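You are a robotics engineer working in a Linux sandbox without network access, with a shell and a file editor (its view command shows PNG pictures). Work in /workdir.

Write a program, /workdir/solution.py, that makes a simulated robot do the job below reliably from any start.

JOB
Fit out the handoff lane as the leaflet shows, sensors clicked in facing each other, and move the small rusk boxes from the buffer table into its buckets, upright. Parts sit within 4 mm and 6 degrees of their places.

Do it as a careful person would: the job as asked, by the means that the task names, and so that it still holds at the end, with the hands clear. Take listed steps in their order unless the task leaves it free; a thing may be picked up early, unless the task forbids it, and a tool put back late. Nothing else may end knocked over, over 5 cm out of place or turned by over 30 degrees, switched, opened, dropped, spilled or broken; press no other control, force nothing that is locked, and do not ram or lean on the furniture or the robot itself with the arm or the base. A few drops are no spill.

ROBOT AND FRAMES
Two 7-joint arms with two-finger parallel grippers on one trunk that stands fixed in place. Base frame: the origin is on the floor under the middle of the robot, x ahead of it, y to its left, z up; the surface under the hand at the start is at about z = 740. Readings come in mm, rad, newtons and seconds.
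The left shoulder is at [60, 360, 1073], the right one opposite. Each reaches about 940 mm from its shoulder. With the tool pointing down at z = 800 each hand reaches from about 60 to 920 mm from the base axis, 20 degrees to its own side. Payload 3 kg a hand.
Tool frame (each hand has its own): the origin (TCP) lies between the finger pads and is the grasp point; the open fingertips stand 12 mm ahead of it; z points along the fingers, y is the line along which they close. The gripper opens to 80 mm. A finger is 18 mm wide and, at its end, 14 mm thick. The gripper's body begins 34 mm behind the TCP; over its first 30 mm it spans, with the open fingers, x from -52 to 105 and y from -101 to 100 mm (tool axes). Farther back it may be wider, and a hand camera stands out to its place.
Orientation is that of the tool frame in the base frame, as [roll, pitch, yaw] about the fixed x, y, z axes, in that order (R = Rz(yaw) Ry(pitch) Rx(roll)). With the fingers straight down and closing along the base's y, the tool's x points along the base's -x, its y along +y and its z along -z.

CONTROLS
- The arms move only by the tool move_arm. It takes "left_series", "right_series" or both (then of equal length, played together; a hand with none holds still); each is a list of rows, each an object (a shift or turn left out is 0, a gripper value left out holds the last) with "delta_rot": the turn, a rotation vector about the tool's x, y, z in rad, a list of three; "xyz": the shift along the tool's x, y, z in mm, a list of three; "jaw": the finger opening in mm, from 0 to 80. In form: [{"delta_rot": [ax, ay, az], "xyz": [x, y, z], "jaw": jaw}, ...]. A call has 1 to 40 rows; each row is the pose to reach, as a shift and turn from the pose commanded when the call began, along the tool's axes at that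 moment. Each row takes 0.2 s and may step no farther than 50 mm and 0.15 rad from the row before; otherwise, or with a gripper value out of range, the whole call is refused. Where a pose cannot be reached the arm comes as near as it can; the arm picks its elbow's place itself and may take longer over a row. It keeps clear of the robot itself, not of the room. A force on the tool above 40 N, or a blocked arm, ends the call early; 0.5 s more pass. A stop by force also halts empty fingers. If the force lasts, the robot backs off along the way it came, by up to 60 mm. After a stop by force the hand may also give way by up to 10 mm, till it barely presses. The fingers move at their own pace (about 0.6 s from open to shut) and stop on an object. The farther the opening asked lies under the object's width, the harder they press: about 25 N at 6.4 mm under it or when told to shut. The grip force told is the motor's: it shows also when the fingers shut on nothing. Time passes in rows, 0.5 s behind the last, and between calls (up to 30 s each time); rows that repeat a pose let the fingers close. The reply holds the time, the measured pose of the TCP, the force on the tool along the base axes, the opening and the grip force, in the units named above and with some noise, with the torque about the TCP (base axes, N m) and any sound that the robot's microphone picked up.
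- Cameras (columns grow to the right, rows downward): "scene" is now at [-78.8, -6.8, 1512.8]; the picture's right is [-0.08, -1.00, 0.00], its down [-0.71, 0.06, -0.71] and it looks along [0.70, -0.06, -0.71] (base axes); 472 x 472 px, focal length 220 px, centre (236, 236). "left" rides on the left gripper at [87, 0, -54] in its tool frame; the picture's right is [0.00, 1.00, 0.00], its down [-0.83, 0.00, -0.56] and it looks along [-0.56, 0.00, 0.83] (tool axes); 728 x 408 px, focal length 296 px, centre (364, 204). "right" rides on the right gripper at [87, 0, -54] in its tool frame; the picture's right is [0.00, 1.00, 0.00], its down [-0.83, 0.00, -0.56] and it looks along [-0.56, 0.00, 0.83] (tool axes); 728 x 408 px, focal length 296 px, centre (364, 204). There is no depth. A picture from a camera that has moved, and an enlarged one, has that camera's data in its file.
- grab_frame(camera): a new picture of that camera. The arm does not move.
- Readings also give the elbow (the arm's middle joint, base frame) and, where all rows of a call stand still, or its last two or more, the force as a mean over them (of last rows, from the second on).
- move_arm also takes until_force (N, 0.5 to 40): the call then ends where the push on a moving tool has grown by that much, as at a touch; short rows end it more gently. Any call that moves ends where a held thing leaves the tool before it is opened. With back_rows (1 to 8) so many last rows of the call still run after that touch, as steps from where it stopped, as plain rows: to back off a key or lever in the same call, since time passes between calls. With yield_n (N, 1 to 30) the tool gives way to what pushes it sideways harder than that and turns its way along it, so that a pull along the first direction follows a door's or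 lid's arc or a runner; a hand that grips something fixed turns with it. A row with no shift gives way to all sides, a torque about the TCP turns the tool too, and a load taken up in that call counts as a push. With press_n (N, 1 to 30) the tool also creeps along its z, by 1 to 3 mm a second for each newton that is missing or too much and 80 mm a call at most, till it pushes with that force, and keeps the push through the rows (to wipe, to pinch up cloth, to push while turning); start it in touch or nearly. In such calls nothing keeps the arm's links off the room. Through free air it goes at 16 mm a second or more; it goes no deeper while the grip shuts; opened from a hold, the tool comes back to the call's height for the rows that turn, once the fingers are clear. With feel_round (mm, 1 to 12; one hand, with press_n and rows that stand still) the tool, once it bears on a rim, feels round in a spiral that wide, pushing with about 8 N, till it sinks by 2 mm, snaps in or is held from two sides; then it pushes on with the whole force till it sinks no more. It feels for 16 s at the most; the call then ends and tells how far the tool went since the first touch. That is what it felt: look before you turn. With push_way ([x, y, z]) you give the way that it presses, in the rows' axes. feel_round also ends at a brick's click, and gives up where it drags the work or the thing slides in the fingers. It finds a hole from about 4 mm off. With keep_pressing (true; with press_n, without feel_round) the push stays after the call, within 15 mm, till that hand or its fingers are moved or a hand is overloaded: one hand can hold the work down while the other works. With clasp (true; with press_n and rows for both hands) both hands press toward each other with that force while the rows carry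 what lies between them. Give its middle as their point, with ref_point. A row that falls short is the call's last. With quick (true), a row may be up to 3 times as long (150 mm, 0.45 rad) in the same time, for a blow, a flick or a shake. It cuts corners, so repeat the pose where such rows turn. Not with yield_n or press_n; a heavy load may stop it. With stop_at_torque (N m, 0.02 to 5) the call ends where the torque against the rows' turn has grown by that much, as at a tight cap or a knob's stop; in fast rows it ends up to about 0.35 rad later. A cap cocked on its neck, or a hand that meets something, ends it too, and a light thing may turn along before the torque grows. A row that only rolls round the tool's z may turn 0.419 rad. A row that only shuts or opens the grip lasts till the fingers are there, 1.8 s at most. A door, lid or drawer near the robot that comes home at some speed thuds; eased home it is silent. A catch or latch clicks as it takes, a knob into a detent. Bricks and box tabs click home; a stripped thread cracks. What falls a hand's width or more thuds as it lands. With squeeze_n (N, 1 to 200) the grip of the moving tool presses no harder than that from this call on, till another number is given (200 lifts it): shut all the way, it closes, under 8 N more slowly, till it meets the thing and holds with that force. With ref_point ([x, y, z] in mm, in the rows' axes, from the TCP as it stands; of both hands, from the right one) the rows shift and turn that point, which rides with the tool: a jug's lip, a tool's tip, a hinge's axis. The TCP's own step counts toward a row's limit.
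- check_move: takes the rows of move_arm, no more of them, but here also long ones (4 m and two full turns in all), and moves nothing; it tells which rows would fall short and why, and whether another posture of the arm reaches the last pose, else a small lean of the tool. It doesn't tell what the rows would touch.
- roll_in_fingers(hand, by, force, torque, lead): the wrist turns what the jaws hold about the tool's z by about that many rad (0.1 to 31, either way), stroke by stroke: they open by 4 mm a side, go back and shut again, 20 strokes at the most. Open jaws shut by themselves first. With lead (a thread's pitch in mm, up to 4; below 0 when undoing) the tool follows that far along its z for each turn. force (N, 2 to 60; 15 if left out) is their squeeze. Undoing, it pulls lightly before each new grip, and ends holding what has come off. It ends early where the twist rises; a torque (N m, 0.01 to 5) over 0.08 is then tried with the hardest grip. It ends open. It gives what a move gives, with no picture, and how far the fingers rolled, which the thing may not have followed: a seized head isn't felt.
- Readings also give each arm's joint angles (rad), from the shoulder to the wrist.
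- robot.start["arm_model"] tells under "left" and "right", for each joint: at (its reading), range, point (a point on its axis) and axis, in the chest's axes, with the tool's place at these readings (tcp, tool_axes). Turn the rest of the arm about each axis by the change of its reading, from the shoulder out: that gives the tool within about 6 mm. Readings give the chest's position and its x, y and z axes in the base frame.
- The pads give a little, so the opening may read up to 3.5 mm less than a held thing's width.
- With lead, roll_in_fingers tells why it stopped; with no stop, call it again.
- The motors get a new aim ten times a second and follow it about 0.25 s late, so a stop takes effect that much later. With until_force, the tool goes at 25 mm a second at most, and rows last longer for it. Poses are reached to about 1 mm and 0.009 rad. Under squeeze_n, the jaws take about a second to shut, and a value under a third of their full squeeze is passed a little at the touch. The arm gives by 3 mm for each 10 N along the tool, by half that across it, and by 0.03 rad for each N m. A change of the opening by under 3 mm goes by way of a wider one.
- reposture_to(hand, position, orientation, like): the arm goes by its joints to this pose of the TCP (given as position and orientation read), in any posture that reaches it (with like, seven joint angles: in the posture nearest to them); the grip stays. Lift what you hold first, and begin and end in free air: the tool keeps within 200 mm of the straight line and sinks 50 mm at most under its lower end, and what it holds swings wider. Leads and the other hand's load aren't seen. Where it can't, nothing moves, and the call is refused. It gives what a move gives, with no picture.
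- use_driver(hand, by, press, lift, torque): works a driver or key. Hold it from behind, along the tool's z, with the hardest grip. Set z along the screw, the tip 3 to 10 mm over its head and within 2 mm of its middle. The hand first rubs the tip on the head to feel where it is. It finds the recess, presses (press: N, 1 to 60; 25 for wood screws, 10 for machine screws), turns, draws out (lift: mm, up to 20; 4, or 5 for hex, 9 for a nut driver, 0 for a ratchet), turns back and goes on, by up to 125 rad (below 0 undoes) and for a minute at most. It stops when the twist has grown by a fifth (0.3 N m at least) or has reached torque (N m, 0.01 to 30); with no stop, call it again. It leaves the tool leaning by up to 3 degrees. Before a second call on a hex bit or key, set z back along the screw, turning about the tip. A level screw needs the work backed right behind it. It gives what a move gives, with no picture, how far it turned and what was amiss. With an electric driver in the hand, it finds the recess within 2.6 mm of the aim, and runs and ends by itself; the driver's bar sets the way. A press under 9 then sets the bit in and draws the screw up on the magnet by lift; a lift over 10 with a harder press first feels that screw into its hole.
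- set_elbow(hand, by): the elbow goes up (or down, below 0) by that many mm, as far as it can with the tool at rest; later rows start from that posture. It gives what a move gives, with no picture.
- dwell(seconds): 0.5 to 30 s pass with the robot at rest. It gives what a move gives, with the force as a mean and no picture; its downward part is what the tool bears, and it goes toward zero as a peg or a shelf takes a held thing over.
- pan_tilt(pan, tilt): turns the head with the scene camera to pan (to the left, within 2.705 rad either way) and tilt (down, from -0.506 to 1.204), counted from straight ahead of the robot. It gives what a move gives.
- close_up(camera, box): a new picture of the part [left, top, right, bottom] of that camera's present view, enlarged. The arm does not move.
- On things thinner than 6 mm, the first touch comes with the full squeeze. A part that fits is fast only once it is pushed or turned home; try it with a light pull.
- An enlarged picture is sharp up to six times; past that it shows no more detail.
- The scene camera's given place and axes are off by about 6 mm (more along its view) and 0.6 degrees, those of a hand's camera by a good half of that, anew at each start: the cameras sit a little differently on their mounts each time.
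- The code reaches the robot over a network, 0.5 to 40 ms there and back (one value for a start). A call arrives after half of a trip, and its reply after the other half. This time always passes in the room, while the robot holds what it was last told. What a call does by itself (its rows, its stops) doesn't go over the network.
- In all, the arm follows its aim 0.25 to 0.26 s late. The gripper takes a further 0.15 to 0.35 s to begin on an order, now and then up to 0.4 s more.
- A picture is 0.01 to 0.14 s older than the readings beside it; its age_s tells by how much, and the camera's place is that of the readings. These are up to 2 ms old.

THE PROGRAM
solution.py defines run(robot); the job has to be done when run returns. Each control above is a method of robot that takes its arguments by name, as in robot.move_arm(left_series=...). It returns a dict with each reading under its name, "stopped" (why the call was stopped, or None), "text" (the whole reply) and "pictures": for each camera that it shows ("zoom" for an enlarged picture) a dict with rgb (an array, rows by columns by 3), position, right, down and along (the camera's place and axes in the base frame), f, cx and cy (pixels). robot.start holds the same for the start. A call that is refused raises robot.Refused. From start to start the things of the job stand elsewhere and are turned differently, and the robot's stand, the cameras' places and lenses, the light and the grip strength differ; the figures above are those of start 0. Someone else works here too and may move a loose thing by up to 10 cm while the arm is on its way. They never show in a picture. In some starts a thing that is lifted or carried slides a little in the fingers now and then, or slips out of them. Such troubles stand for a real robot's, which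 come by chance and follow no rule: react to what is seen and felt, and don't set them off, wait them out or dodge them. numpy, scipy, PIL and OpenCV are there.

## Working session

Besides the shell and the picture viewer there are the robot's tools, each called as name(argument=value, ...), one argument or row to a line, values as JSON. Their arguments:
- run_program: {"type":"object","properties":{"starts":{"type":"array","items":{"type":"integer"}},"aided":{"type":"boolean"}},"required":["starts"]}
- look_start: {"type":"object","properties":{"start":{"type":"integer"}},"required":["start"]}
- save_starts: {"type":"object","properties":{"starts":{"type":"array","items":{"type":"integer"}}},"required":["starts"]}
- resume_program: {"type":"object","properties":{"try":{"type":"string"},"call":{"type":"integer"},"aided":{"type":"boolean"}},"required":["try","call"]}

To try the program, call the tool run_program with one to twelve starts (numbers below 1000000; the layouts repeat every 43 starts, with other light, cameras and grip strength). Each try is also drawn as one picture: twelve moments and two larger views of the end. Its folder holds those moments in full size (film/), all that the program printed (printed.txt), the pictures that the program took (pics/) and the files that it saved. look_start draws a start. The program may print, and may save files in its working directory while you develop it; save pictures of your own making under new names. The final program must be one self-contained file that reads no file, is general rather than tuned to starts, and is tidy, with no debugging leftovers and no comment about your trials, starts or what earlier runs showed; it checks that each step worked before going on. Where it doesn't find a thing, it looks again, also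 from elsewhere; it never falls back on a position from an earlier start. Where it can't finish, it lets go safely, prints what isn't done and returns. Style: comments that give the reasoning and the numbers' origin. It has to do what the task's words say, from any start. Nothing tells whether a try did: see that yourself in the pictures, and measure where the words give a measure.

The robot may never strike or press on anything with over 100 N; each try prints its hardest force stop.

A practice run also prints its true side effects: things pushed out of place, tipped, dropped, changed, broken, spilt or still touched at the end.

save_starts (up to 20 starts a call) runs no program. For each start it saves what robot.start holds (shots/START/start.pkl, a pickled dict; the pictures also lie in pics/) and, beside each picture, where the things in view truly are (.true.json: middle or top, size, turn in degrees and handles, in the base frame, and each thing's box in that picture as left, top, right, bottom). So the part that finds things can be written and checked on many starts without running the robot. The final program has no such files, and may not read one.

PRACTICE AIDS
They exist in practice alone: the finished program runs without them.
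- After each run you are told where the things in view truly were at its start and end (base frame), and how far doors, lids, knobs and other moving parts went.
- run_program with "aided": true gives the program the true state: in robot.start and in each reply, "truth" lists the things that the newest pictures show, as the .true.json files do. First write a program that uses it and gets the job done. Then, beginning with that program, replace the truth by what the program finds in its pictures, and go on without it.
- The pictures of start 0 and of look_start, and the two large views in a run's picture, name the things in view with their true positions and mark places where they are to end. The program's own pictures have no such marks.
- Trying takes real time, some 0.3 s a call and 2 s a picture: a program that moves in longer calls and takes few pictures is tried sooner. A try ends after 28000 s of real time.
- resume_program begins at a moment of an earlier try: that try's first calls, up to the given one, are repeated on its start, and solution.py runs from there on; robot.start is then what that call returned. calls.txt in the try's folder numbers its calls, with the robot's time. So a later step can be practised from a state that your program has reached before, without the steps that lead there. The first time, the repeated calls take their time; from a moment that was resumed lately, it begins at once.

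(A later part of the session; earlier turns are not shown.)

```bash
cd /workdir; cat src/d_arm.py src/e_cell.py
```

```text
# ------------------------------------------------------------------------------- arms

DOWN = pose(turn=Y * np.pi)   # fingers down, closing along y, the camera on the near side
# Link lengths, from robot.start["arm_model"]: shoulder to elbow, elbow to wrist, the wrist's
# offset from the tool's axis and its distance behind the TCP; and the angle by which the
# forearm's axis points below the line from elbow to wrist.
UPPER_ARM, FOREARM, WRIST_OFFSET, WRIST_BACK, FOREARM_KINK = 326.6, 392.8, 88.0, 207.0, 0.212
ROW_SHIFT, ROW_TURN = 45.0, 0.135   # a tenth under what one row may step
LINK = Solids(pose(), (55, 55, 55))   # holds a piece of the forearm
SHUT = 1.5   # empty fingers read 0.3 at most, the thinnest wall 3
AIM_SHIFT, AIM_TURN = 1.0, np.radians(0.5)   # the steps in which the arm aims, along the base axes


class Trouble(Exception):
    """A step did not work; the text says how."""


def aimed(position, heading=0.0, pitch=0.0):
    """A tool pose with this heading; a pitch above 0 swings the fingers back from it."""
    return pose(position, np.multiply.outer(heading, Z)) @ DOWN @ pose(
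        turn=np.multiply.outer(pitch, Y))


def lean_of(tools):
    """The angle between the fingers and straight down."""
    return np.arccos(np.clip(-tools[..., 2, 2], -1, 1))


class Arm:
    """One arm with its hand camera. `readings` is the latest reply, shared by both arms."""

    def __init__(self, robot, side, readings):
        self.robot, self.side, self.readings = robot, side, readings
        model = robot.start["arm_model"][side]
        self.shoulder = np.add(robot.start["chest position"], model["point"][0])
        low, high = model["range"][6]
        self.mid_roll = (low + high) / 2 * (1 if side == "left" else -1)   # mirrored joints
        self.max_roll = (high - low) / 2
        # The idle hand waits high up beside its shoulder, and the other arm keeps out of there.
        self.waiting = aimed(self.shoulder + (370, 200 * np.sign(self.shoulder[1]), -10))
        self.others_room = Solids(pose(self.waiting[:3, 3] * (1, -1, 1) + 150 * Z), (130, 220, 200))
        self.lane = pose()      # the lane's frame in this arm's readings
        self.mount = CAMERA     # the camera in the tool frame
        self.gains = 1.0        # by which the camera's red, green and blue are balanced
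        self.load = None        # the part that it holds
        self.held_at = 0.0      # the opening at which it gripped that part
        self.hindered = False   # whether its last move fell short

    @property
    def tool(self):
        turn = Rotation.from_euler("xyz", self.readings[self.side + "_orientation"])
        return inv(self.lane) @ pose(self.readings[self.side + "_position"], turn.as_rotvec())

    @property
    def jaw(self):
        return self.readings[self.side + "_grip_width"]

    @property
    def force(self):
        return np.array(self.readings[self.side + "_contact_force"]) @ self.lane[:3, :3]

    @property
    def twist(self):
        """The upper arm's turn about its own axis; it is 0 while the elbow is upright."""
        return abs(self.readings[self.side + "_joint angles"][2])

    def body(self):
        """The hand and its load, in the tool frame."""
        load = self.load.kind.solids.moved(self.load.in_hand) if self.load else NOTHING
        return hand(self.jaw) + load

    def posture(self, tools):
        """Spare reach, wrist bend, wrist roll and points on the forearm (in the base frame) at
        these poses, with the elbow upright.

        The wrist lies off the tool's axis on the forearm's side, and the forearm's direction
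        follows from the wrist's place; a few rounds settle the two.
        """
        tools = self.lane @ tools
        along = tools[..., :3, 2]
        flange = tools[..., :3, 3] - WRIST_BACK * along - self.shoulder
        outward = forearm = unit(flange * (1, 1, 0))
        for _ in range(5):
            offset = unit(forearm - dot(forearm, along)[..., None] * along)
            wrist = flange - WRIST_OFFSET * offset
            span = norm(wrist, axis=-1)
            cosine = (span ** 2 + FOREARM ** 2 - UPPER_ARM ** 2) / (2 * span * FOREARM)
            dip = np.arccos(np.clip(cosine, -1, 1)) + FOREARM_KINK - np.arcsin(wrist[..., 2] / span)
            forearm = unit(wrist * (1, 1, 0)) * np.cos(dip)[..., None] - Z * np.sin(dip)[..., None]
        bend = np.arccos(dot(forearm, along)) * (dot(offset, outward) > 0.2)
        ahead = -tools[..., :3, 0]
        roll = np.arctan2(dot(np.cross(ahead, offset), along), dot(offset, ahead))
        # The elbow is at its stop at a span of 230; the flange meets the other shoulder at 190.
        apart = norm((flange + 2 * self.shoulder * Y)[..., :2], axis=-1)
        spare = np.minimum.reduce([UPPER_ARM + FOREARM - span, span - 230, apart - 210])
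        links = self.shoulder + wrist - np.multiply.outer((0, 100, 200), forearm)
        return spare, bend, wrapped(roll, self.mid_roll), links

    def strain(self, tools, ease=1.0):
        """A cost for each pose: infinite near the end of reach, a straight wrist or the
        wrist's stops, and growing toward them; infinite too where the forearm would come near
        the machine or the other hand. A smaller `ease` narrows those margins."""
        spare, bend, roll, links = self.posture(tools)
        room = LINK.gaps_at(pose(links), MACHINE.moved(self.lane) + self.others_room).min(0)
        slack = self.max_roll - abs(roll - self.mid_roll)
        cost = ramp(spare, 30, 0) + ramp(bend, 0.7, 0.3) + ramp(slack, 0.6, 0.2) + abs(roll) / 20
        margin = np.minimum.reduce([spare / 6, bend / 0.35, slack / 0.25, room / 15])
        return np.where(margin > ease, cost, np.inf)

    def coordinates(self, tool):
        """Position, heading and lean, with the heading counted the way the wrist can turn."""
        turn = tool @ inv(DOWN)
        heading = np.arctan2(turn[1, 0] - turn[0, 1], turn[0, 0] + turn[1, 1])
        lean = turn_of(pose(turn=-Z * heading) @ turn)
        outward = tool[:3, 3] - apply(inv(self.lane), self.shoulder)
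        expected = np.arctan2(outward[1], outward[0]) + self.posture(tool)[2]
        return np.r_[tool[:3, 3], wrapped(heading, expected), lean[:2]]

    def path(self, start, end, step=ROW_SHIFT):
        """Rows from one pose to another, with a soft start and stop.

        Heading and lean change apart, so a part that is upright at both ends stays so.
        """
        start, end = self.coordinates(start), self.coordinates(end)
        way = end - start
        count = int(np.ceil(max(norm(way[:3]) / step, (abs(way[3]) + norm(way[4:])) / ROW_TURN)))
        steps = np.r_[0.3, 0.7, np.ones(count - 2), 0.7, 0.3] if count > 1 else np.ones(2)
        rows = start + np.outer(np.cumsum(steps) / steps.sum(), way)
        leans = np.c_[rows[:, 4:], np.zeros(len(rows))]
        return pose(rows[:, :3], np.outer(rows[:, 3], Z)) @ pose(turn=leans) @ DOWN

    def raise_elbow(self):
        self.readings.update(self.robot.set_elbow(hand=self.side, by=150))

    def unwind(self):
        """Goes by the joints to the same tool pose in a posture like that at the start."""
        where = {key: self.readings[self.side + "_" + key] for key in ("position", "orientation")}
        like = self.robot.start[self.side + "_joint angles"]
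        self.readings.update(self.robot.reposture_to(hand=self.side, like=like, **where))

    def play(self, tools, jaw=None, **options):
        """Moves through these poses; tells whether it got to the last one without a stop.

        The rows count from the measured pose, so each call takes out the last one's error.
        """
        for first in range(0, len(tools), 40):
            start, stretch = self.tool, np.array(tools[first:first + 40])
            rows = [{"xyz": step[:3, 3].tolist(), "delta_rot": turn_of(step).tolist()}
                    for step in inv(start) @ stretch]
            if jaw is not None:
                rows[0]["jaw"] = float(np.clip(jaw, 0, OPEN))
            self.readings.update(self.robot.move_arm(**{self.side + "_series": rows}, **options))
            if self.load and ("left the tool" in str(self.readings["stopped"])
                              or self.jaw < max(SHUT, self.held_at / 2)):
                # Either sign comes late, so it fell some way back along the path.
                part, back = self.load, (start - self.tool)[:3, 3]
                part.pose = pose(unit(back) * min(norm(back) / 2, 100)) @ self.tool @ part.in_hand
                self.load, part.in_hand, part.lost = None, None, True
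                raise Trouble("the %s has slipped out" % part.kind.name)
            if self.readings["stopped"] or norm((self.tool - stretch[-1])[:3, 3]) > 10:
                return False
        return True

    def move(self, tool, jaw=None, settle=0):
        """Moves to a pose, and rests there for `settle` rows: the wrist creeps for a moment."""
        self.hindered = not self.play([*self.path(self.tool, tool), *[tool] * settle], jaw)
        if self.hindered:
            raise Trouble("the %s arm fell short (%s)" % (self.side, self.readings["stopped"]))

    def grip(self, jaw, **options):
        """Opens or shuts the fingers on the spot; such a row lasts till they are there."""
        self.play([self.tool], jaw, **options)

    def shift(self, legs, step, force):
        """Goes straight by a vector, or by several in turn, in rows of `step`, until a push of
        `force` at most."""
        legs = np.atleast_2d(legs)
        counts = np.ceil(norm(legs, axis=1) / step).astype(int)
        rows = np.repeat(legs / np.maximum(counts, 1)[:, None], counts, axis=0)
        return self.play(pose(rows.cumsum(0)) @ self.tool, until_force=force)

    def press(self, force, slide=0 * X, **options):
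        """Presses straight down with this force, and then slides by a vector, in rows of 4."""
        tool, count = self.tool, int(np.ceil(norm(slide) / 4))
        rows = pose(np.outer(np.r_[np.zeros(5), np.linspace(0, 1, count + 1)], slide)) @ tool
        self.play(rows, press_n=force, push_way=(-tool[2, :3]).tolist(), **options)

    def trim(self, tool, point):
        """Corrects the pose by whole steps of the aim, so that this point of the tool frame
        comes as near as it can to where `tool` puts it. Finer corrections only dither."""
        def whole(error, step):
            return np.fix(error / step + 0.4 * np.sign(error)) * step

        for _ in range(3):
            now, wanted = self.lane @ self.tool, self.lane @ tool
            turn = whole(turn_of(wanted @ inv(now)), AIM_TURN)
            turned = pose(now[:3, 3], turn) @ pose(-now[:3, 3]) @ now
            shift = whole(apply(wanted, point) - apply(turned, point), AIM_SHIFT)
            if not turn.any() and not shift[:2].any():
                break
            self.play([inv(self.lane) @ pose(shift) @ turned] * 3)

    def view(self, points=None):
        """A picture from the hand camera, enlarged about these points if any are given."""
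        tool = self.tool
        camera = tool @ self.mount
        if points is None:
            picture = self.robot.grab_frame(camera=self.side)["pictures"][self.side]
        else:
            lens = View(self.robot.start["pictures"][self.side], camera)
            pixels = np.clip(lens.pixels(points), 0, lens.size)
            # With a margin of 15 pixels; less than a fifth of the picture would gain nothing.
            share = ((np.ptp(pixels, axis=0) + 30) / lens.size).max()
            half = lens.size / 2 * np.clip(share, 0.2, 1)
            middle = np.clip((pixels.min(0) + pixels.max(0)) / 2, half, lens.size - half)
            box = np.round(np.r_[middle - half, middle + half]).astype(int).tolist()
            picture = self.robot.close_up(camera=self.side, box=box)["pictures"]["zoom"]
        return View(picture, camera, fingers(self.jaw).moved(tool), self.gains)


# ------------------------------------------------------------ getting about and looking

TRAVEL_GAP = 14.0     # kept from everything while travelling; the arm tracks to about 3 mm
CAMERA_TILT = 0.597   # between the hand camera's axis and the fingers
# Someone may have moved any loose part, so the hands travel above the tallest that can be
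# there; while one is unaccounted for, above a box standing in a bucket.
LOOSE_ROOM = Solids.spanning((*BENCH_AREA, 0, BENCH + 63), (*BUFFER_AREA, 0, BELT + 75))
LOST_ROOM = Solids.spanning((*BENCH_AREA, 0, BELT + 85))


def clear_height(body, at, obstacles, gap, least=0.0):
    """By how much a body must be raised from a pose to pass so far over what stands on the
    bench. The machine and the leaflet, which end above 1005, are passed by the side."""
    heights = least + np.arange(0, 240, 2.0)
    clear = body.gaps_at(raised(at, heights), obstacles.ending(0, 1005), gap + 1) > gap
    return heights[clear.argmax()]


class Part:
    def __init__(self, kind):
        self.kind = kind
        # Where it was last known to be; at first, the middle of where such parts are laid out.
        self.pose = pose((0, 320 if kind in BOXES.values() else -320, BENCH))
        self.lost = True
        self.in_hand = None   # its pose in the tool frame while it is held
        self.place = None     # the place that it fills
        self.tried = []       # the tool poses with which it was reached for

    @property
    def solids(self):
        return self.kind.solids.moved(self.pose)

    @property
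    def middle(self):
        return apply(self.pose, self.kind.middle)

    @property
    def loose(self):
        return not self.lost and not self.place and self.in_hand is None


class Cell:
    """The two arms and what is known of the bench: moving without touching, and looking."""

    def __init__(self, robot):
        self.robot = robot
        readings = dict(robot.start)
        self.left, self.right = Arm(robot, "left", readings), Arm(robot, "right", readings)
        self.arms = [self.left, self.right]
        self.places, self.parts = [], []
        self.parked = set()
        self.searches = 0
        # Until the leaflet is measured, all the room behind the loose parts counts as taken.
        self.stand = Solids.spanning((0, 200, -300, 450, 0, 312)).moved(
            pose((190, -533, BENCH)) @ SHEET)

    def known(self, *but):
        """The fixtures and all parts that lie in known places."""
        resting = [part for part in self.parts if not part.lost and part.in_hand is None]
        return sum((part.solids for part in resting if part not in but), FIXTURES + self.stand)

    def obstacles(self):
        unsure = not self.parts or any(part.lost for part in self.parts)
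        return self.known() + (LOST_ROOM if unsure else LOOSE_ROOM)

    def hover(self, body, tool, least=0.0):
        """The lowest pose above this one, by `least` or more, from which a body can travel."""
        return raised(tool, clear_height(body, tool, self.obstacles(), TRAVEL_GAP, least))

    def route(self, arm, goal, body):
        """Waypoints of a free way to a tool pose, or None; roomy and low ways come first."""
        def via(tool, back, upright):
            """The pose drawn back by this share of the way to the lane's end; if it is to be
            upright too, it is turned a part of the way from the wrist's stops."""
            tool = pose(X * back * min(0, -120 - tool[0, 3])) @ tool
            return aimed(tool[:3, 3], 0.6 * arm.coordinates(tool)[3]) if upright else tool

        def free(waypoints, rate):
            tools = np.vstack([start[None]] + [arm.path(a, b, 12) for a, b in
                                               zip([start] + waypoints, waypoints)])
            if np.isinf(arm.strain(tools[1:], ease=0.4)).any():
                return False
            # The ends may be tighter than TRAVEL_GAP; away from them the gap opens at this rate.
            gaps = body.gaps_at(tools, obstacles, TRAVEL_GAP)
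            steps = norm(np.diff(tools[:, :2, 3], axis=0), axis=1) + 100 * norm(
                np.diff(tools[:, :3, 0], axis=0), axis=1)
            opening = rate * np.r_[0, np.cumsum(steps)]
            need = np.minimum(gaps[0] + opening, max(gaps[-1], 0) + opening[-1] - opening)
            return np.all(gaps > np.minimum(need, TRAVEL_GAP) - 1)

        start, obstacles = self.hover(body, arm.tool), self.obstacles()
        rise = [start] if start[2, 3] > arm.tool[2, 3] + 3 else []
        if free([goal], 0.15):
            return rise + [goal]
        detours = (0, False), (1, False), (1, True), (0.3, True), (0, True)
        lifts = 0, 20, 45, 75, 110, 160
        for rate, detour, lift in itertools.product((0.15, 0.03), detours, lifts):
            height = max(start[2, 3], goal[2, 3]) + lift
            up, over = (raised(tool, height - tool[2, 3]) for tool in (start, goal))
            waypoints = [up, via(up, *detour), via(over, *detour), over, goal]
            waypoints = [b for a, b in zip([start] + waypoints, waypoints)
                         if abs(a - b).max() > 1e-3]
            if waypoints and free(waypoints, rate):
                return rise * (waypoints[0] is not up) + waypoints
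        return None

    def steer(self, arm, goal, jaw=None):
        """Takes a hand, with what it holds, round the obstacles to a pose. Its fingers narrow
        to `jaw` before it sets out, or widen to it when it is there."""
        if jaw and jaw < arm.jaw - 2:
            arm.grip(jaw)
        waypoints = self.route(arm, goal, arm.body())
        if waypoints is None:
            raise Trouble("no free way for the %s hand" % arm.side)
        for waypoint in waypoints:
            arm.move(waypoint, settle=2 * (waypoint is waypoints[-1]))
        if jaw and jaw > arm.jaw + 2:
            arm.grip(jaw)

    def park(self, arm):
        if arm not in self.parked:
            self.steer(arm, inv(arm.lane) @ arm.waiting)
            self.parked.add(arm)

    def travel(self, arm, goal, jaw=None):
        """Takes a hand to a pose, after the other one has made way.

        Left to itself the elbow drifts aside, and the shoulder may then flip over and run into
        its stop. So the elbow is put upright first; after a flip, or a move that fell short, the
        arm takes a fresh posture where there is room to swing.
        """
        self.park(self.left if arm is self.right else self.right)
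        if 0.5 < arm.twist < np.pi / 2:
            arm.raise_elbow()
        if arm.twist > 1.2 or arm.hindered:
            self.park(arm)
            arm.unwind()
        self.parked.discard(arm)
        self.steer(arm, goal, jaw)

    def look(self, target, distance, heading=0.0, slope=0.3, arms=None):
        """Brings a camera to look at the target, as near as can be to the wished distance,
        heading and slope (from straight down). Returns its arm."""
        turns, slopes, scales = np.array(list(itertools.product(
            np.linspace(-2, 2, 17), np.linspace(0, 0.75, 6), (1, 1.25, 1.6, 2.2)))).T
        tools = aimed(target, heading + turns, CAMERA_TILT - slope - slopes)
        tools[:, :3, 3] -= tools[:, :3, :3] @ CAMERA[:3, 3]
        tools[:, :3, 3] -= (tools @ CAMERA)[:, :3, 2] * distance * scales[:, None]
        costs = abs(turns) + 2 * slopes + 2 * (scales - 1)
        costs[hand(OPEN).gaps_at(tools, self.obstacles()) < 20] = np.inf
        arms = arms or self.arms
        costs = costs + [arm.strain(tools, ease=1.5) + (arm in self.parked) for arm in arms]
        if np.isinf(costs.min()):
            raise Trouble("no camera can get a view")
        which, index = np.unravel_index(costs.argmin(), costs.shape)
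        self.travel(arms[which], tools[index], jaw=OPEN)
        return arms[which]
```

```bash
cd /workdir; cat src/f_survey.py
```

```text
# ------------------------------------------------- the lane, the leaflet and the parts

# How well a fit must be borne out: real parts give 0.43 to 0.76, look-alikes up to 0.31.
EVIDENT = 0.37
GONE = 0.25   # a part at the picture's border gives as little as 0.32, a bare place under 0.2
# How far a resting part may be from a guess at it: shifts, then turns.
RESTING = (2.0, 2.0, 0.7, 0.004, 0.004, 0.04)
TUMBLED = (1.5, 1.5, 1.5, 0.03, 0.03, 0.03)
BELT_COLOUR = np.array([60, 64, 69])   # as the hand cameras show it on average
FLOORS = ((BENCH_AREA, BENCH), (BUFFER_AREA, BELT), (HOLDER_AREA, HOLDER_FLOOR))
# A search round makes out small parts to some 130 mm from its middle; these cover the bench.
SEARCH_SPOTS = list(itertools.product((-330, -140, 50), range(-540, 541, 180)))


def find_lane(cell):
    """Places the lane to about 20 mm, from its blue-grey belt in the head camera."""
    for arm in cell.arms:   # back and aside, so that they hide none of it
        arm.move(inv(arm.lane) @ arm.waiting)
        cell.parked.add(arm)
    for pan, tilt in ((0, 0.8), (0.3, 0.65), (-0.3, 0.9), (0, 0.6)):
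        cell.robot.pan_tilt(pan=pan, tilt=tilt)
        picture = cell.robot.grab_frame(camera="scene")["pictures"]["scene"]
        camera = pose(picture["position"])
        camera[:3, :3] = np.transpose([picture[axis] for axis in ("right", "down", "along")])
        for score, at in rectangles([View(picture, camera)], (400, 1000, -400, 400), BELT,
                                    (310, 138), "belt", 8, 1):
            if score > 0.4:   # the belt gives 0.5 to 0.8
                for arm in cell.arms:
                    arm.lane = pose((*at[:2, 3], 0), Z * wrapped(2 * turn_of(at)[2]) / 2)
                return
    raise Trouble("the lane is not in sight")


def balance(arm):
    """Takes out the camera's brightness and cast, and the light's. The belt serves as a grey
    card, as it is matt and even; the steel round it mirrors the lamps."""
    view = arm.view()
    belt = view.pixels(surface((-80, 60, -35, 35, BELT, BELT), 10))
    arm.gains = arm.gains * BELT_COLOUR / np.median(sample(view.rgb, belt[None])[0], axis=0)


def find_sockets(cell, arm):
    """Places the lane to about 3 mm, from the two black socket holes in a hand camera."""
    for distance, heading in ((280, 0), (240, 0.4), (330, -0.4)):
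        balance(cell.look((-40, 0, BELT), distance, heading, arms=[arm]))
        view = arm.view()
        holes = [[at[:3, 3] for score, at in rectangles(
            [view], around(x, y, 75), SOCKET_Z, (17, 10.8), "black", 1, 3) if score > 0.55]
            for x, y in SOCKETS]
        for left, right in itertools.product(*holes):
            dx, dy, _ = left - right
            if abs(np.hypot(dx, dy) - 2 * SOCKET_Y) < 12:
                arm.lane = (arm.lane @ pose((left + right) / 2, Z * np.arctan2(-dx, dy))
                            @ pose((-SOCKET_X, 0, -SOCKET_Z)))
                return
    raise Trouble("the %s camera does not find the sockets" % arm.side)


def calibrate(cell, arm):
    """Measures the lane's pose and the camera's mount together, to some 0.2 mm.

    The parts have only about 0.5 mm of play, while the mount is off by several. Views of the
    sockets from three sides tell the one from the other; views of each socket in turn, with
    the hand held alike, fix the lane's turn.
    """
    side = np.sign(arm.shoulder[1])
    near, far = ((SOCKET_X, way * SOCKET_Y, SOCKET_Z) for way in (side, -side))
    wide, enlarged = [], []
    for sockets, distance, heading, slope in (
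            ([near, far], 180, 0, 0.3), ([far], 180, 0, 0.9), ([near], 180, 0, 0.9),
            ([near], 150, 1.2 * side, 0.5), ([near], 150, -1.5 * side, 0.5),
            ([far], 150, -1.5 * side, 0.5)):
        cell.look(np.mean(sockets, 0), distance, heading, slope, [arm])
        wide.append((arm.view(), arm.tool))
        enlarged += [(arm.view(CORNERS * (20, 20, 0) + socket), arm.tool) for socket in sockets]

    def frames(change):
        lane, mount = pose(change[:3], Z * change[3]), arm.mount @ pose(change[4:7], change[7:])
        return [inv(tool @ mount) @ lane for tool in tools]

    change = np.zeros(10)
    spread = np.array([4, 4, 0.3, 0.02, 4, 4, 5, 0.008, 0.008, 0.008])
    for narrowing, shots, model in ((1, wide, LANE_EDGES), (0.3, wide + enlarged, LANE_EDGES),
                                    (0.2, enlarged, SOCKET_EDGES)):
        views, tools = zip(*shots)
        for view, frame in zip(views, frames(change)):
            view.camera = inv(frame)
        edges = [model[view.shows(model[:, 0], FIXTURES)] for view in views]
        views, tools, edges = zip(*(shot for shot in zip(views, tools, edges) if len(shot[2]) > 5))
        change, agreement = align(views, edges, frames, change, narrowing * spread)
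    if agreement.mean() < 0.55:   # a true fit gives about 0.7
        raise Trouble("the %s camera's views of the lane do not agree" % arm.side)
    arm.lane = arm.lane @ pose(change[:3], Z * change[3])
    arm.mount = arm.mount @ pose(change[4:7], change[7:])


def find_leaflet(view):
    """The leaflet's pose, or None: first by the colours of its plan, then by its ruling."""
    boxes = sum(view.colour(colour) for colour in BOXES)
    lightness = view.rgb.min(2)
    paper = ramp(lightness / np.percentile(lightness, 95), 0.5, 0.7)
    x, y, turn = np.reshape(np.meshgrid(
        np.arange(150, 340, 4), np.arange(-700, -380, 2), np.arange(-0.2, 0.21, 0.04)), (3, -1))
    tries = pose(np.c_[x, y, np.full(len(x), BENCH)], np.outer(turn, Z))
    scores = 1.0
    for layer, points in ((boxes, on_plan(ROWS, (-50, -30, 0, 30, 50))),
                          (1 - boxes, on_plan((78, 0, -78), (-BOX_PITCH, 0, BOX_PITCH))),
                          (1 - paper, on_plan(range(-120, 121, 30), (RAIL_Y, -RAIL_Y))),
                          (paper, on_plan(range(-60, 121, 30), (125, -125)))):
        pixels = np.clip(view.pixels(apply(tries, points)).round(), 0, view.size - 1).astype(int)
        scores = scores * (layer * view.clear())[pixels[..., 1], pixels[..., 0]].mean(1)
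    if scores.max() < 0.7:   # the plan gives 0.9 or more, the other panels up to 0.6
        return None
    x, y, turn = (values[scores > 0.97 * scores.max()].mean() for values in (x, y, turn))

    def placed(change):
        return pose((x, y, BENCH), Z * turn) @ pose((*change[:2], 0), Z * change[2])

    change = np.zeros(3)
    for narrowing in (1, 0.25):
        edges = SHEET_EDGES[view.shows(apply(placed(change) @ SHEET, SHEET_EDGES[:, 0]), FIXTURES)]
        change, _ = align(
            [view], [edges], lambda change: [inv(view.camera) @ placed(change) @ SHEET],
            change, narrowing * np.array([4, 3, 0.05]))
    return placed(change)


def read_leaflet(cell):
    """The boxes' colours, row by row from the machine end and from left to right, and the
    sensors from left to right, as the leaflet's plan shows them."""
    def share(colour, x, y):
        points = apply(leaflet, on_plan(x + np.linspace(-10, 10, 5), y + np.linspace(-8, 8, 5)))
        return sample(view.colour(colour), view.pixels(points)[None]).mean()

    for y, distance, heading in ((-400, 330, 0), (-500, 380, 0), (-450, 330, -0.4), (-330, 400, 0)):
        arm = cell.look((305, y, 860), distance, heading, 0.9, [cell.right])
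        leaflet = find_leaflet(arm.view())
        if leaflet is None:
            continue
        view = arm.view(apply(leaflet, on_plan((-160, 160), (-150, 150))))
        shares = np.array([[[share(colour, x, y) for colour in BOXES]
                            for y in (BOX_PITCH, 0, -BOX_PITCH)] for x in ROWS])
        orange = [share("orange", *socket) for socket in SOCKETS]
        if shares.max(2).min() > 0.6 and np.ptp(orange) > 0.25:
            cell.stand = STAND.moved(leaflet)
            pattern = [[list(BOXES.values())[index] for index in row] for row in shares.argmax(2)]
            return pattern, (EYE, REFLECTOR) if orange[1] > orange[0] else (REFLECTOR, EYE)
    raise Trouble("the leaflet cannot be read")


def is_free(cell, kind, at):
    """Whether a part could be there without cutting into anything known."""
    return kind.solids.gaps_at(at, cell.known(), 1) > -4


def upright_fits(cell, kind, views, area):
    """Fits of a kind to each rectangle in the area that could be its top or a mark on its top."""
    fits = []
    for (bounds, floor), (colour, span) in itertools.product(FLOORS, kind.patches):
        span = np.reshape(span, (3, 2))
        size, top = np.ptp(span[:2], axis=1), np.r_[span[:2].mean(1), span[2, 1]]
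        common = np.c_[np.maximum(area[::2], bounds[::2]), np.minimum(area[1::2], bounds[1::2])]
        if colour == "print" or min(size) < 5 or np.any(np.diff(common) < 1):
            continue
        for _, at in rectangles(views, common.ravel(), floor + top[2], size, colour, count=8):
            for turn in (0, np.pi) if len(kind.twins) == 1 else (0,):
                guess = at @ pose(turn=Z * turn) @ pose(-top)
                if is_free(cell, kind, guess):
                    fits.append(fit(kind, guess, views, RESTING, cell.known()))
    return fits


def fits_any_way(cell, kind, guesses, views, *but):
    """Fits to these guesses at how a part's core lies, with each end of it as the top."""
    return [fit(kind, guess @ flip, views, TUMBLED, cell.known(*but))
            for guess in guesses for flip in kind.flips]


def is_seen_through(cell, body, views):
    """Whether known parts show behind a body; then it was only pieced together from their edges.
    Those behind a real part show by chance to 0.47 at most, those behind such a one to 0.7."""
    known, shares = cell.known(), []
    for part, view in itertools.product(cell.parts, views):
        points = apply(part.pose, part.kind.edges[:, 0])
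        behind = body.hide(view.eye, points, -1.5)
        if not part.lost and behind.any():
            edginess = view.edginess(points[None], part.kind.edges[:, 1] @ part.pose[:3, :3].T)
            shares += list(edginess[0, behind & view.shows(points, known)])
    return len(shares) > 50 and np.mean(shares) > 0.6


def adopt(cell, kind, fits, views):
    """Takes the best of these fits for lost parts of that kind, and returns those parts."""
    found = []
    for at, evidence, _ in sorted(fits, key=lambda found: -found.weight):
        wanted = [part for part in cell.parts if part.lost and part.kind is kind]
        if (wanted and evidence > EVIDENT and is_free(cell, kind, at)
                and not is_seen_through(cell, kind.solids.moved(at), views)):
            found.append(min(wanted, key=lambda part: norm(part.middle - at[:3, 3])))
            found[-1].pose, found[-1].lost = at, False
    return found


def lost_kinds(cell):
    return list(dict.fromkeys(part.kind for part in cell.parts if part.lost))


def examine(cell, part):
    """Looks at a part closely, from two sides a quarter turn apart: from afar a sensor's front
    and back look alike, and a tilt is unsure."""
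    corners = part.solids.corners().reshape(-1, 3)
    views = [cell.look(part.middle, 220, heading, 0.5).view(corners) for heading in (-0.8, 0.8)]
    fits = fits_any_way(cell, part.kind, [part.pose], views, part)
    best = max(fits, key=lambda found: found.weight)
    part.pose, part.lost = best.pose, best.evidence < EVIDENT


def is_laden(cell, part):
    """Whether it is a bucket with boxes in their places. It cannot move without them, and too
    little of it shows to judge it by."""
    return part.kind is BUCKET and any(
        other.solids.gaps(part.solids, 2).min() < 2
        for other in cell.parts if other.place and other.kind in BOXES.values())


def review(cell, views, parts, gone=EVIDENT):
    """Measures anew those of these parts that the views show well. One that is borne out by less
    than `gone` counts as lost, and one that has left its place as loose."""
    for part in parts:
        if part.lost or is_laden(cell, part):
            continue
        others, points = cell.known(part), apply(part.pose, part.kind.paint[part.kind.colour][0])
        showing = [view for view in views if view.shows(points, others)[
            ~part.solids.hide(view.eye, points, -0.4)].mean() > (0.35 if part.place else 0.5)]
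        if showing:
            at, evidence, _ = fit(part.kind, part.pose, showing, RESTING, others)
            if evidence < gone:
                part.lost, part.place = True, None
            elif evidence > EVIDENT and not (part.place and part.place.holds(at)):
                part.pose, part.place = at, None


def map_parts(cell):
    """Finds the lane's parts on the bench beside it and the boxes on the buffer table."""
    for kinds, area, spots in (
            ((BUCKET, RAIL, EYE, REFLECTOR), (-330, 260, -660, 30),
             ((80, -230, 0), (100, -480, 0), (-180, -470, 0), (-200, -150, 0))),
            (BOXES.values(), BUFFER_AREA, ((-80, 320, 0), (80, 320, 0), (0, 320, -1.5)))):
        views = [cell.look((x, y, 800), 270, heading).view() for x, y, heading in spots]
        for kind in kinds:
            for part in adopt(cell, kind, upright_fits(cell, kind, views, area), views):
                if kind in (EYE, REFLECTOR):
                    examine(cell, part)


def search_round(cell, x, y, twist):
    """Looks round a point, from five sides, for parts that were moved or have fallen.

    What has fallen may hide other parts or may have knocked them over, so the search comes
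    both before and after the check of those.
    """
    def pick_out():
        for kind in lost_kinds(cell):
            fits = [fit(kind, part.pose, views, 2 * np.array(RESTING), cell.known())
                    for part in cell.parts if part.lost and part.kind is kind]
            fits += upright_fits(cell, kind, views, area)
            guesses = tumbled(kind, views, strange_edges(views, cell.known()), cell.known())
            fits += fits_any_way(cell, kind, guesses, views)
            yield from adopt(cell, kind, fits, views)

    area = around(x, y, 200)
    views = [cell.look((x, y, 800), 270, heading + twist, slope).view()
             for heading, slope in ((0, 0), (-0.5, 0.5), (-1.6, 0.4), (0.5, 0.5), (1.6, 0.4))]
    found = list(pick_out())
    others = [part for part in cell.parts
              if not part.lost and part not in found and within(part.middle, area)]
    review(cell, views, others)
    if any(part.lost for part in others):
        found += pick_out()
    for part in found:
        examine(cell, part)


def search(cell):
    """Looks for lost parts, first where they were last and then ever farther away."""
    cell.searches += 1
    twist = 0.4 * np.sin(2 * cell.searches)   # a repeated search looks from other sides
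    visited = []
    while any(part.lost for part in cell.parts):
        last = [part.middle[:2] for part in cell.parts if part.lost]
        spots = [spot for spot in last + sorted(SEARCH_SPOTS, key=lambda spot: norm(spot - last[0]))
                 if all(norm(np.subtract(spot, other)) > 70 for other in visited)]
        if not spots:
            return
        visited.append(spots[0])
        search_round(cell, *spots[0], twist)
```

```bash
cd /workdir; cat src/g_plan.py
```

```text
# --------------------------------------------------------------------------- planning

MAX_LEAN = 1.2     # farther from upright the wrist comes too near the bench
LEAST_GAP = 1.5    # between the hand's model, which is on the ample side, and anything else
WAY_OUT = 45.0     # so far back the fingers are clear of the deepest grip
DETOUR = 3.0       # the cost of one more move; a plain, roomy grip costs 1 or 2
SPARE_SPOTS = ((-290, 70), (-290, 220), (-370, -60), (-380, 330))   # bench that both arms reach

# A move without a goal only gets its part out of the way; one without a width drags it.
Move = namedtuple("Move", "cost arm part grip width goal")


class Place:
    """Where a part of some kind belongs.

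    lead_in: the offset at which it goes in, to slide home once it is under the rim
    """

    def __init__(self, name, kind, at, lead_in=(0, 0, 0)):
        self.name, self.kind, self.pose, self.lead_in = name, kind, at, np.array(lead_in, float)
        self.clicks = kind in (EYE, REFLECTOR)
        self.goals = at @ kind.twins

    def nearest_goal(self, at):
        return self.goals[norm(turn_of(inv(self.goals) @ at), axis=1).argmin()]

    def holds(self, at):
        """Whether a part at this pose is in place: within three quarters of the job's 4 mm and
        6 degrees, which leaves the rest for the error of measuring."""
        off = inv(self.nearest_goal(at)) @ at
        return (norm(apply(off, self.kind.middle) - self.kind.middle) < 3
                and norm(turn_of(off)) < np.radians(4.5))


def places_for(pattern, sensors):
    """All places, in the order of the leaflet's steps: buckets, rails, sensors, boxes from the
    machine end on."""
    places = [Place("bucket %d" % row, BUCKET, pose((x, 0, BELT))) for row, x in enumerate(ROWS, 1)]
    places += [Place(side + " rail", RAIL, pose((0, way * RAIL_Y, RAIL_Z)))
               for side, way in (("left", 1), ("right", -1))]
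    places += [Place(kind.name, kind, pose((x, y, SOCKET_Z - TENON), Z * -np.sign(y) * np.pi / 2))
               for kind, (x, y) in zip(sensors, SOCKETS)]
    # Three boxes leave 3 mm of a bucket free. The outer two go in first and slide up to the
    # walls, so that all of it is left for the middle one.
    for row, (x, kinds) in enumerate(zip(ROWS, pattern), 1):
        for side, way in (("right", -1), ("left", 1), ("middle", 0)):
            places.append(Place("%s box of row %d" % (side, row), kinds[1 - way],
                                pose((x, way * 41.5, BELT + BUCKET_FLOOR)), (0, -2 * way, 0)))
    return places


def way_out(at, tools, widths):
    """The way by which the fingers come to a part at this pose and leave it: the steepest one
    along the pads, but from a bucket's wall through the bucket's mouth."""
    ways = np.where(np.expand_dims(widths, -1) < 2 * WALL, at[..., :3, 2], Z)
    across = tools[..., :3, 1]
    return unit(ways - across * dot(ways, across)[..., None])


def tool_costs(arms, at, grips, widths, obstacles):
    """What speaks against each arm (rows) taking or leaving a part with each grip.

    Little on the bench overhangs, so the way straight up from a free pose is free as well.
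    """
    tools = at @ grips
    leans, ways = lean_of(tools), way_out(at, tools, widths)
    costs = np.full((len(arms), len(tools)), np.inf)
    some = (leans < MAX_LEAN) & (abs(tools[:, 2, 1]) < 0.7) & (widths < OPEN - 4)
    costs[:, some] = [arm.strain(tools[some]) for arm in arms]
    costs += (leans / 0.7) ** 2 + (leans / 0.9) ** 6
    for width in np.unique(widths):
        some = (widths == width) & np.isfinite(costs).any(0)
        body = hand(width, OPENING)
        gaps = body.gaps_at(tools[some], obstacles, 12)
        slanted = (ways[some, 2] < 0.999) & (gaps > LEAST_GAP)
        for back in np.linspace(15, WAY_OUT, 3):
            backed = pose(back * ways[some][slanted]) @ tools[some][slanted]
            gaps[slanted] = np.minimum(gaps[slanted], body.gaps_at(backed, obstacles, 12))
        costs[:, some] += np.where(gaps > LEAST_GAP, 3 * ramp(gaps, 12, LEAST_GAP) ** 2, np.inf)
    return costs


def grip_costs(cell, part, at, wanted=slice(None), shift=()):
    """The costs of the wanted grips for each arm, with the part at this pose."""
    grips, widths = part.kind.shifted_grips(*shift)
    costs = np.full((len(cell.arms), len(grips)), np.inf)
    costs[:, wanted] = tool_costs(cell.arms, at, grips[wanted], widths[wanted], cell.known(part))
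    return costs


def repeat_costs(part, tools):
    """A tool pose costs more each time that one like it was tried at the part."""
    palms = apply(tools, [-50 * Z])[:, 0]
    return sum(2 * ramp(norm(palms - apply(tool, -50 * Z), axis=1), 40, 0) for tool in part.tried)


def taking_costs(cell, part, wanted=slice(None), shift=()):
    """The costs of taking a part where it lies. One that lies under another has to wait."""
    costs = grip_costs(cell, part, part.pose, wanted, shift)
    lifted = part.kind.solids.moved(raised(part.pose, np.array([12, 25, 50])))
    for other in cell.parts:
        if other.loose and other is not part and lifted.gaps(other.solids, 1).min() < -4:
            costs += np.inf
    return costs + repeat_costs(part, part.pose @ part.kind.grips)


def best_move(cell, part, goals, taking, leaving, shift=()):
    """The cheapest grip and goal, given the grips' costs at the part and at each goal."""
    costs = part.kind.costs + taking + leaving
    goal, arm, grip = np.unravel_index(costs.argmin(), costs.shape)
    grips, widths = part.kind.shifted_grips(*shift)
    return Move(costs.min(), cell.arms[arm], part, grips[grip], widths[grip], goals[goal])


def spare_poses(kind, rests, obstacles):
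    """Poses on the first spare spot that has room for a part, turned any way."""
    turns = pose(turn=np.outer(np.arange(8) * np.pi / 4, Z))
    for x, y in SPARE_SPOTS:
        poses = (pose((x, y, BENCH)) @ turns[:, None] @ np.array(rests)).reshape(-1, 4, 4)
        roomy = kind.solids.gaps_at(poses, obstacles.ending(BENCH + 1, np.inf), 45) > 40
        if roomy.mean() > 0.4:
            return poses[roomy]
    raise Trouble("no room to set the %s down" % kind.name)


def falls_for(kind):
    """Heights above its place at which a part may be let go. Between two others the last box
    of the row at the machine leaves no room for the fingers; it slides down the last bit."""
    return (0, 13, 16, 19, 22) if kind in BOXES.values() else (0,)


def cheapest(moves):
    return min(moves, key=lambda move: move.cost)


def staging(cell, part, rests, leaving):
    """The best move of a part to a spare spot, at the cost of all that is to follow: one or two
    more moves, the last with these costs of leaving it in its place."""
    spots = spare_poses(part.kind, rests, cell.known(part))
    taking, onward, moves = taking_costs(cell, part), leaving.min(0), []
    there = np.array([grip_costs(cell, part, spot) for spot in spots])
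    for _ in range(2):
        later = DETOUR + (part.kind.costs + there + onward).min((1, 2), keepdims=True)
        moves.append(best_move(cell, part, spots, taking, there + later))
        onward = (there + later).min(0)
    return cheapest(moves)


def setting_aside(cell, part):
    """A move that gets a part out of the way. Where no proper grip fits or is in reach, the
    fingers take less of it, or come askew and turn it as they close."""
    for skew, axis, back in itertools.product((0, 0.2, -0.2, 0.4, -0.4), (Z, X), (0, 3)):
        shift = back, skew, axis
        move = best_move(cell, part, [None], taking_costs(cell, part, shift=shift),
                         np.zeros((1, 1, 1)), shift)
        if np.isfinite(move.cost):
            break
    return move


def dragging(cell, part):
    """A move for a part that fixed things hem in: shut fingers press on its top and drag it to
    where a grip fits. To keep off the machine they may lean, and press beside the middle."""
    kind, others, moves = part.kind, cell.known(part), [Move(np.inf, *[None] * 5)]
    fixed = cell.known(*(other for other in cell.parts if other.loose))
    if np.isfinite(tool_costs(cell.arms, part.pose, kind.grips, kind.widths, fixed)).any():
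        return moves[0]
    top = pose((*part.middle[:2], part.solids.corners()[..., 2].max()))
    spots = np.vstack([0 * Z, 0.6 * kind.core.halves.min() * COMPASS[::2]])
    presses = aimed(spots[:, None, None], np.arange(24)[:, None] * np.pi / 12, np.arange(-3, 4) / 5)
    presses = presses.reshape(-1, 4, 4)
    own_costs = norm(presses[:, :3, 3], axis=1) / 10 + repeat_costs(part, top @ presses)
    presses, shut = presses @ pose(-PAD_TIP * Z), np.zeros(len(presses))
    starting = own_costs + tool_costs(cell.arms, top, presses, shut, others)
    for slide in np.multiply.outer((8, 16, 30, 60, 100), COMPASS).reshape(-1, 3):
        steps = pose(np.outer(np.linspace(0, 1, 8), slide))
        gaps = kind.solids.gaps_at(raised(steps @ part.pose, 2), others, 1)
        if gaps.min() > min(gaps[0], 0) - 1:
            goal = steps[-1] @ part.pose
            costs = starting + tool_costs(cell.arms, steps[-1] @ top, presses, shut, others)
            costs += (kind.costs + grip_costs(cell, part, goal)).min() + norm(slide) / 50
            arm, press = np.unravel_index(costs.argmin(), costs.shape)
            grip = inv(part.pose) @ top @ presses[press]
            moves.append(Move(costs.min(), cell.arms[arm], part, grip, None, goal))
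    return cheapest(moves)


def making_room(cell, part, way_in):
    """A move for when no grip serves: of the part itself if it lies too tight to be taken, else
    of the nearest other one within the hand's half length, 105 mm."""
    gaps = {other: other.solids.gaps(part.solids + way_in, 105).min()
            for other in cell.parts if other.loose}
    if np.isfinite(taking_costs(cell, part)).any():
        del gaps[part]
    for other, means in itertools.product(sorted(gaps, key=gaps.get), (setting_aside, dragging)):
        if gaps[other] < 105 and np.isfinite((move := means(cell, other)).cost):
            return move
    part.lost = True   # it may not lie quite as it was seen to
    raise Trouble("no grip takes the %s to its place" % part.kind.name)


def plan(cell, place):
    """The next move toward filling a place. It goes there directly if one grip serves well at
    both ends; else to a spare spot, for the other hand or another grip; else it clears the way."""
    kind = place.kind
    parts = [part for part in cell.parts if part.kind is kind and part.loose]
    if not parts:
        raise Trouble("no %s to be found" % kind.name)
    # One that has fallen onto the lane comes first, before more is built round it.
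    parts = [part for part in parts if within(part.middle, LANE_AREA)] or parts
    way_in = kind.solids.moved(raised(place.pose, np.arange(0, 100, 20)))
    blocking = [part for part in cell.parts if part.loose and part.solids.gaps(way_in, 2).min() < 0]
    if blocking and blocking[0].kind is not kind:
        return making_room(cell, parts[0], way_in)
    parts = blocking[:1] or parts

    goals, leaving = [], []
    for fall in falls_for(kind):
        if fall == 0 or np.isinf(np.min(leaving[:len(kind.twins)])):
            goals += list(place.goals)
            leaving += [grip_costs(cell, parts[0], goal) + fall / 6
                        for goal in raised(place.goals, fall)]
    leaving = np.array(leaving)
    useful = np.isfinite(leaving).any((0, 1))
    move = cheapest(best_move(cell, part, goals, taking_costs(cell, part, useful), leaving)
                    for part in parts)
    for detours, rests in enumerate((kind.rests[:1], kind.rests), 1):
        if move.cost > (kind.costs + leaving).min() + 2 * DETOUR * detours:
            part = min(parts, key=lambda part: taking_costs(cell, part).min())
            move = cheapest([move, staging(cell, part, rests, leaving)])
    return move if np.isfinite(move.cost) else making_room(cell, parts[0], way_in)
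```

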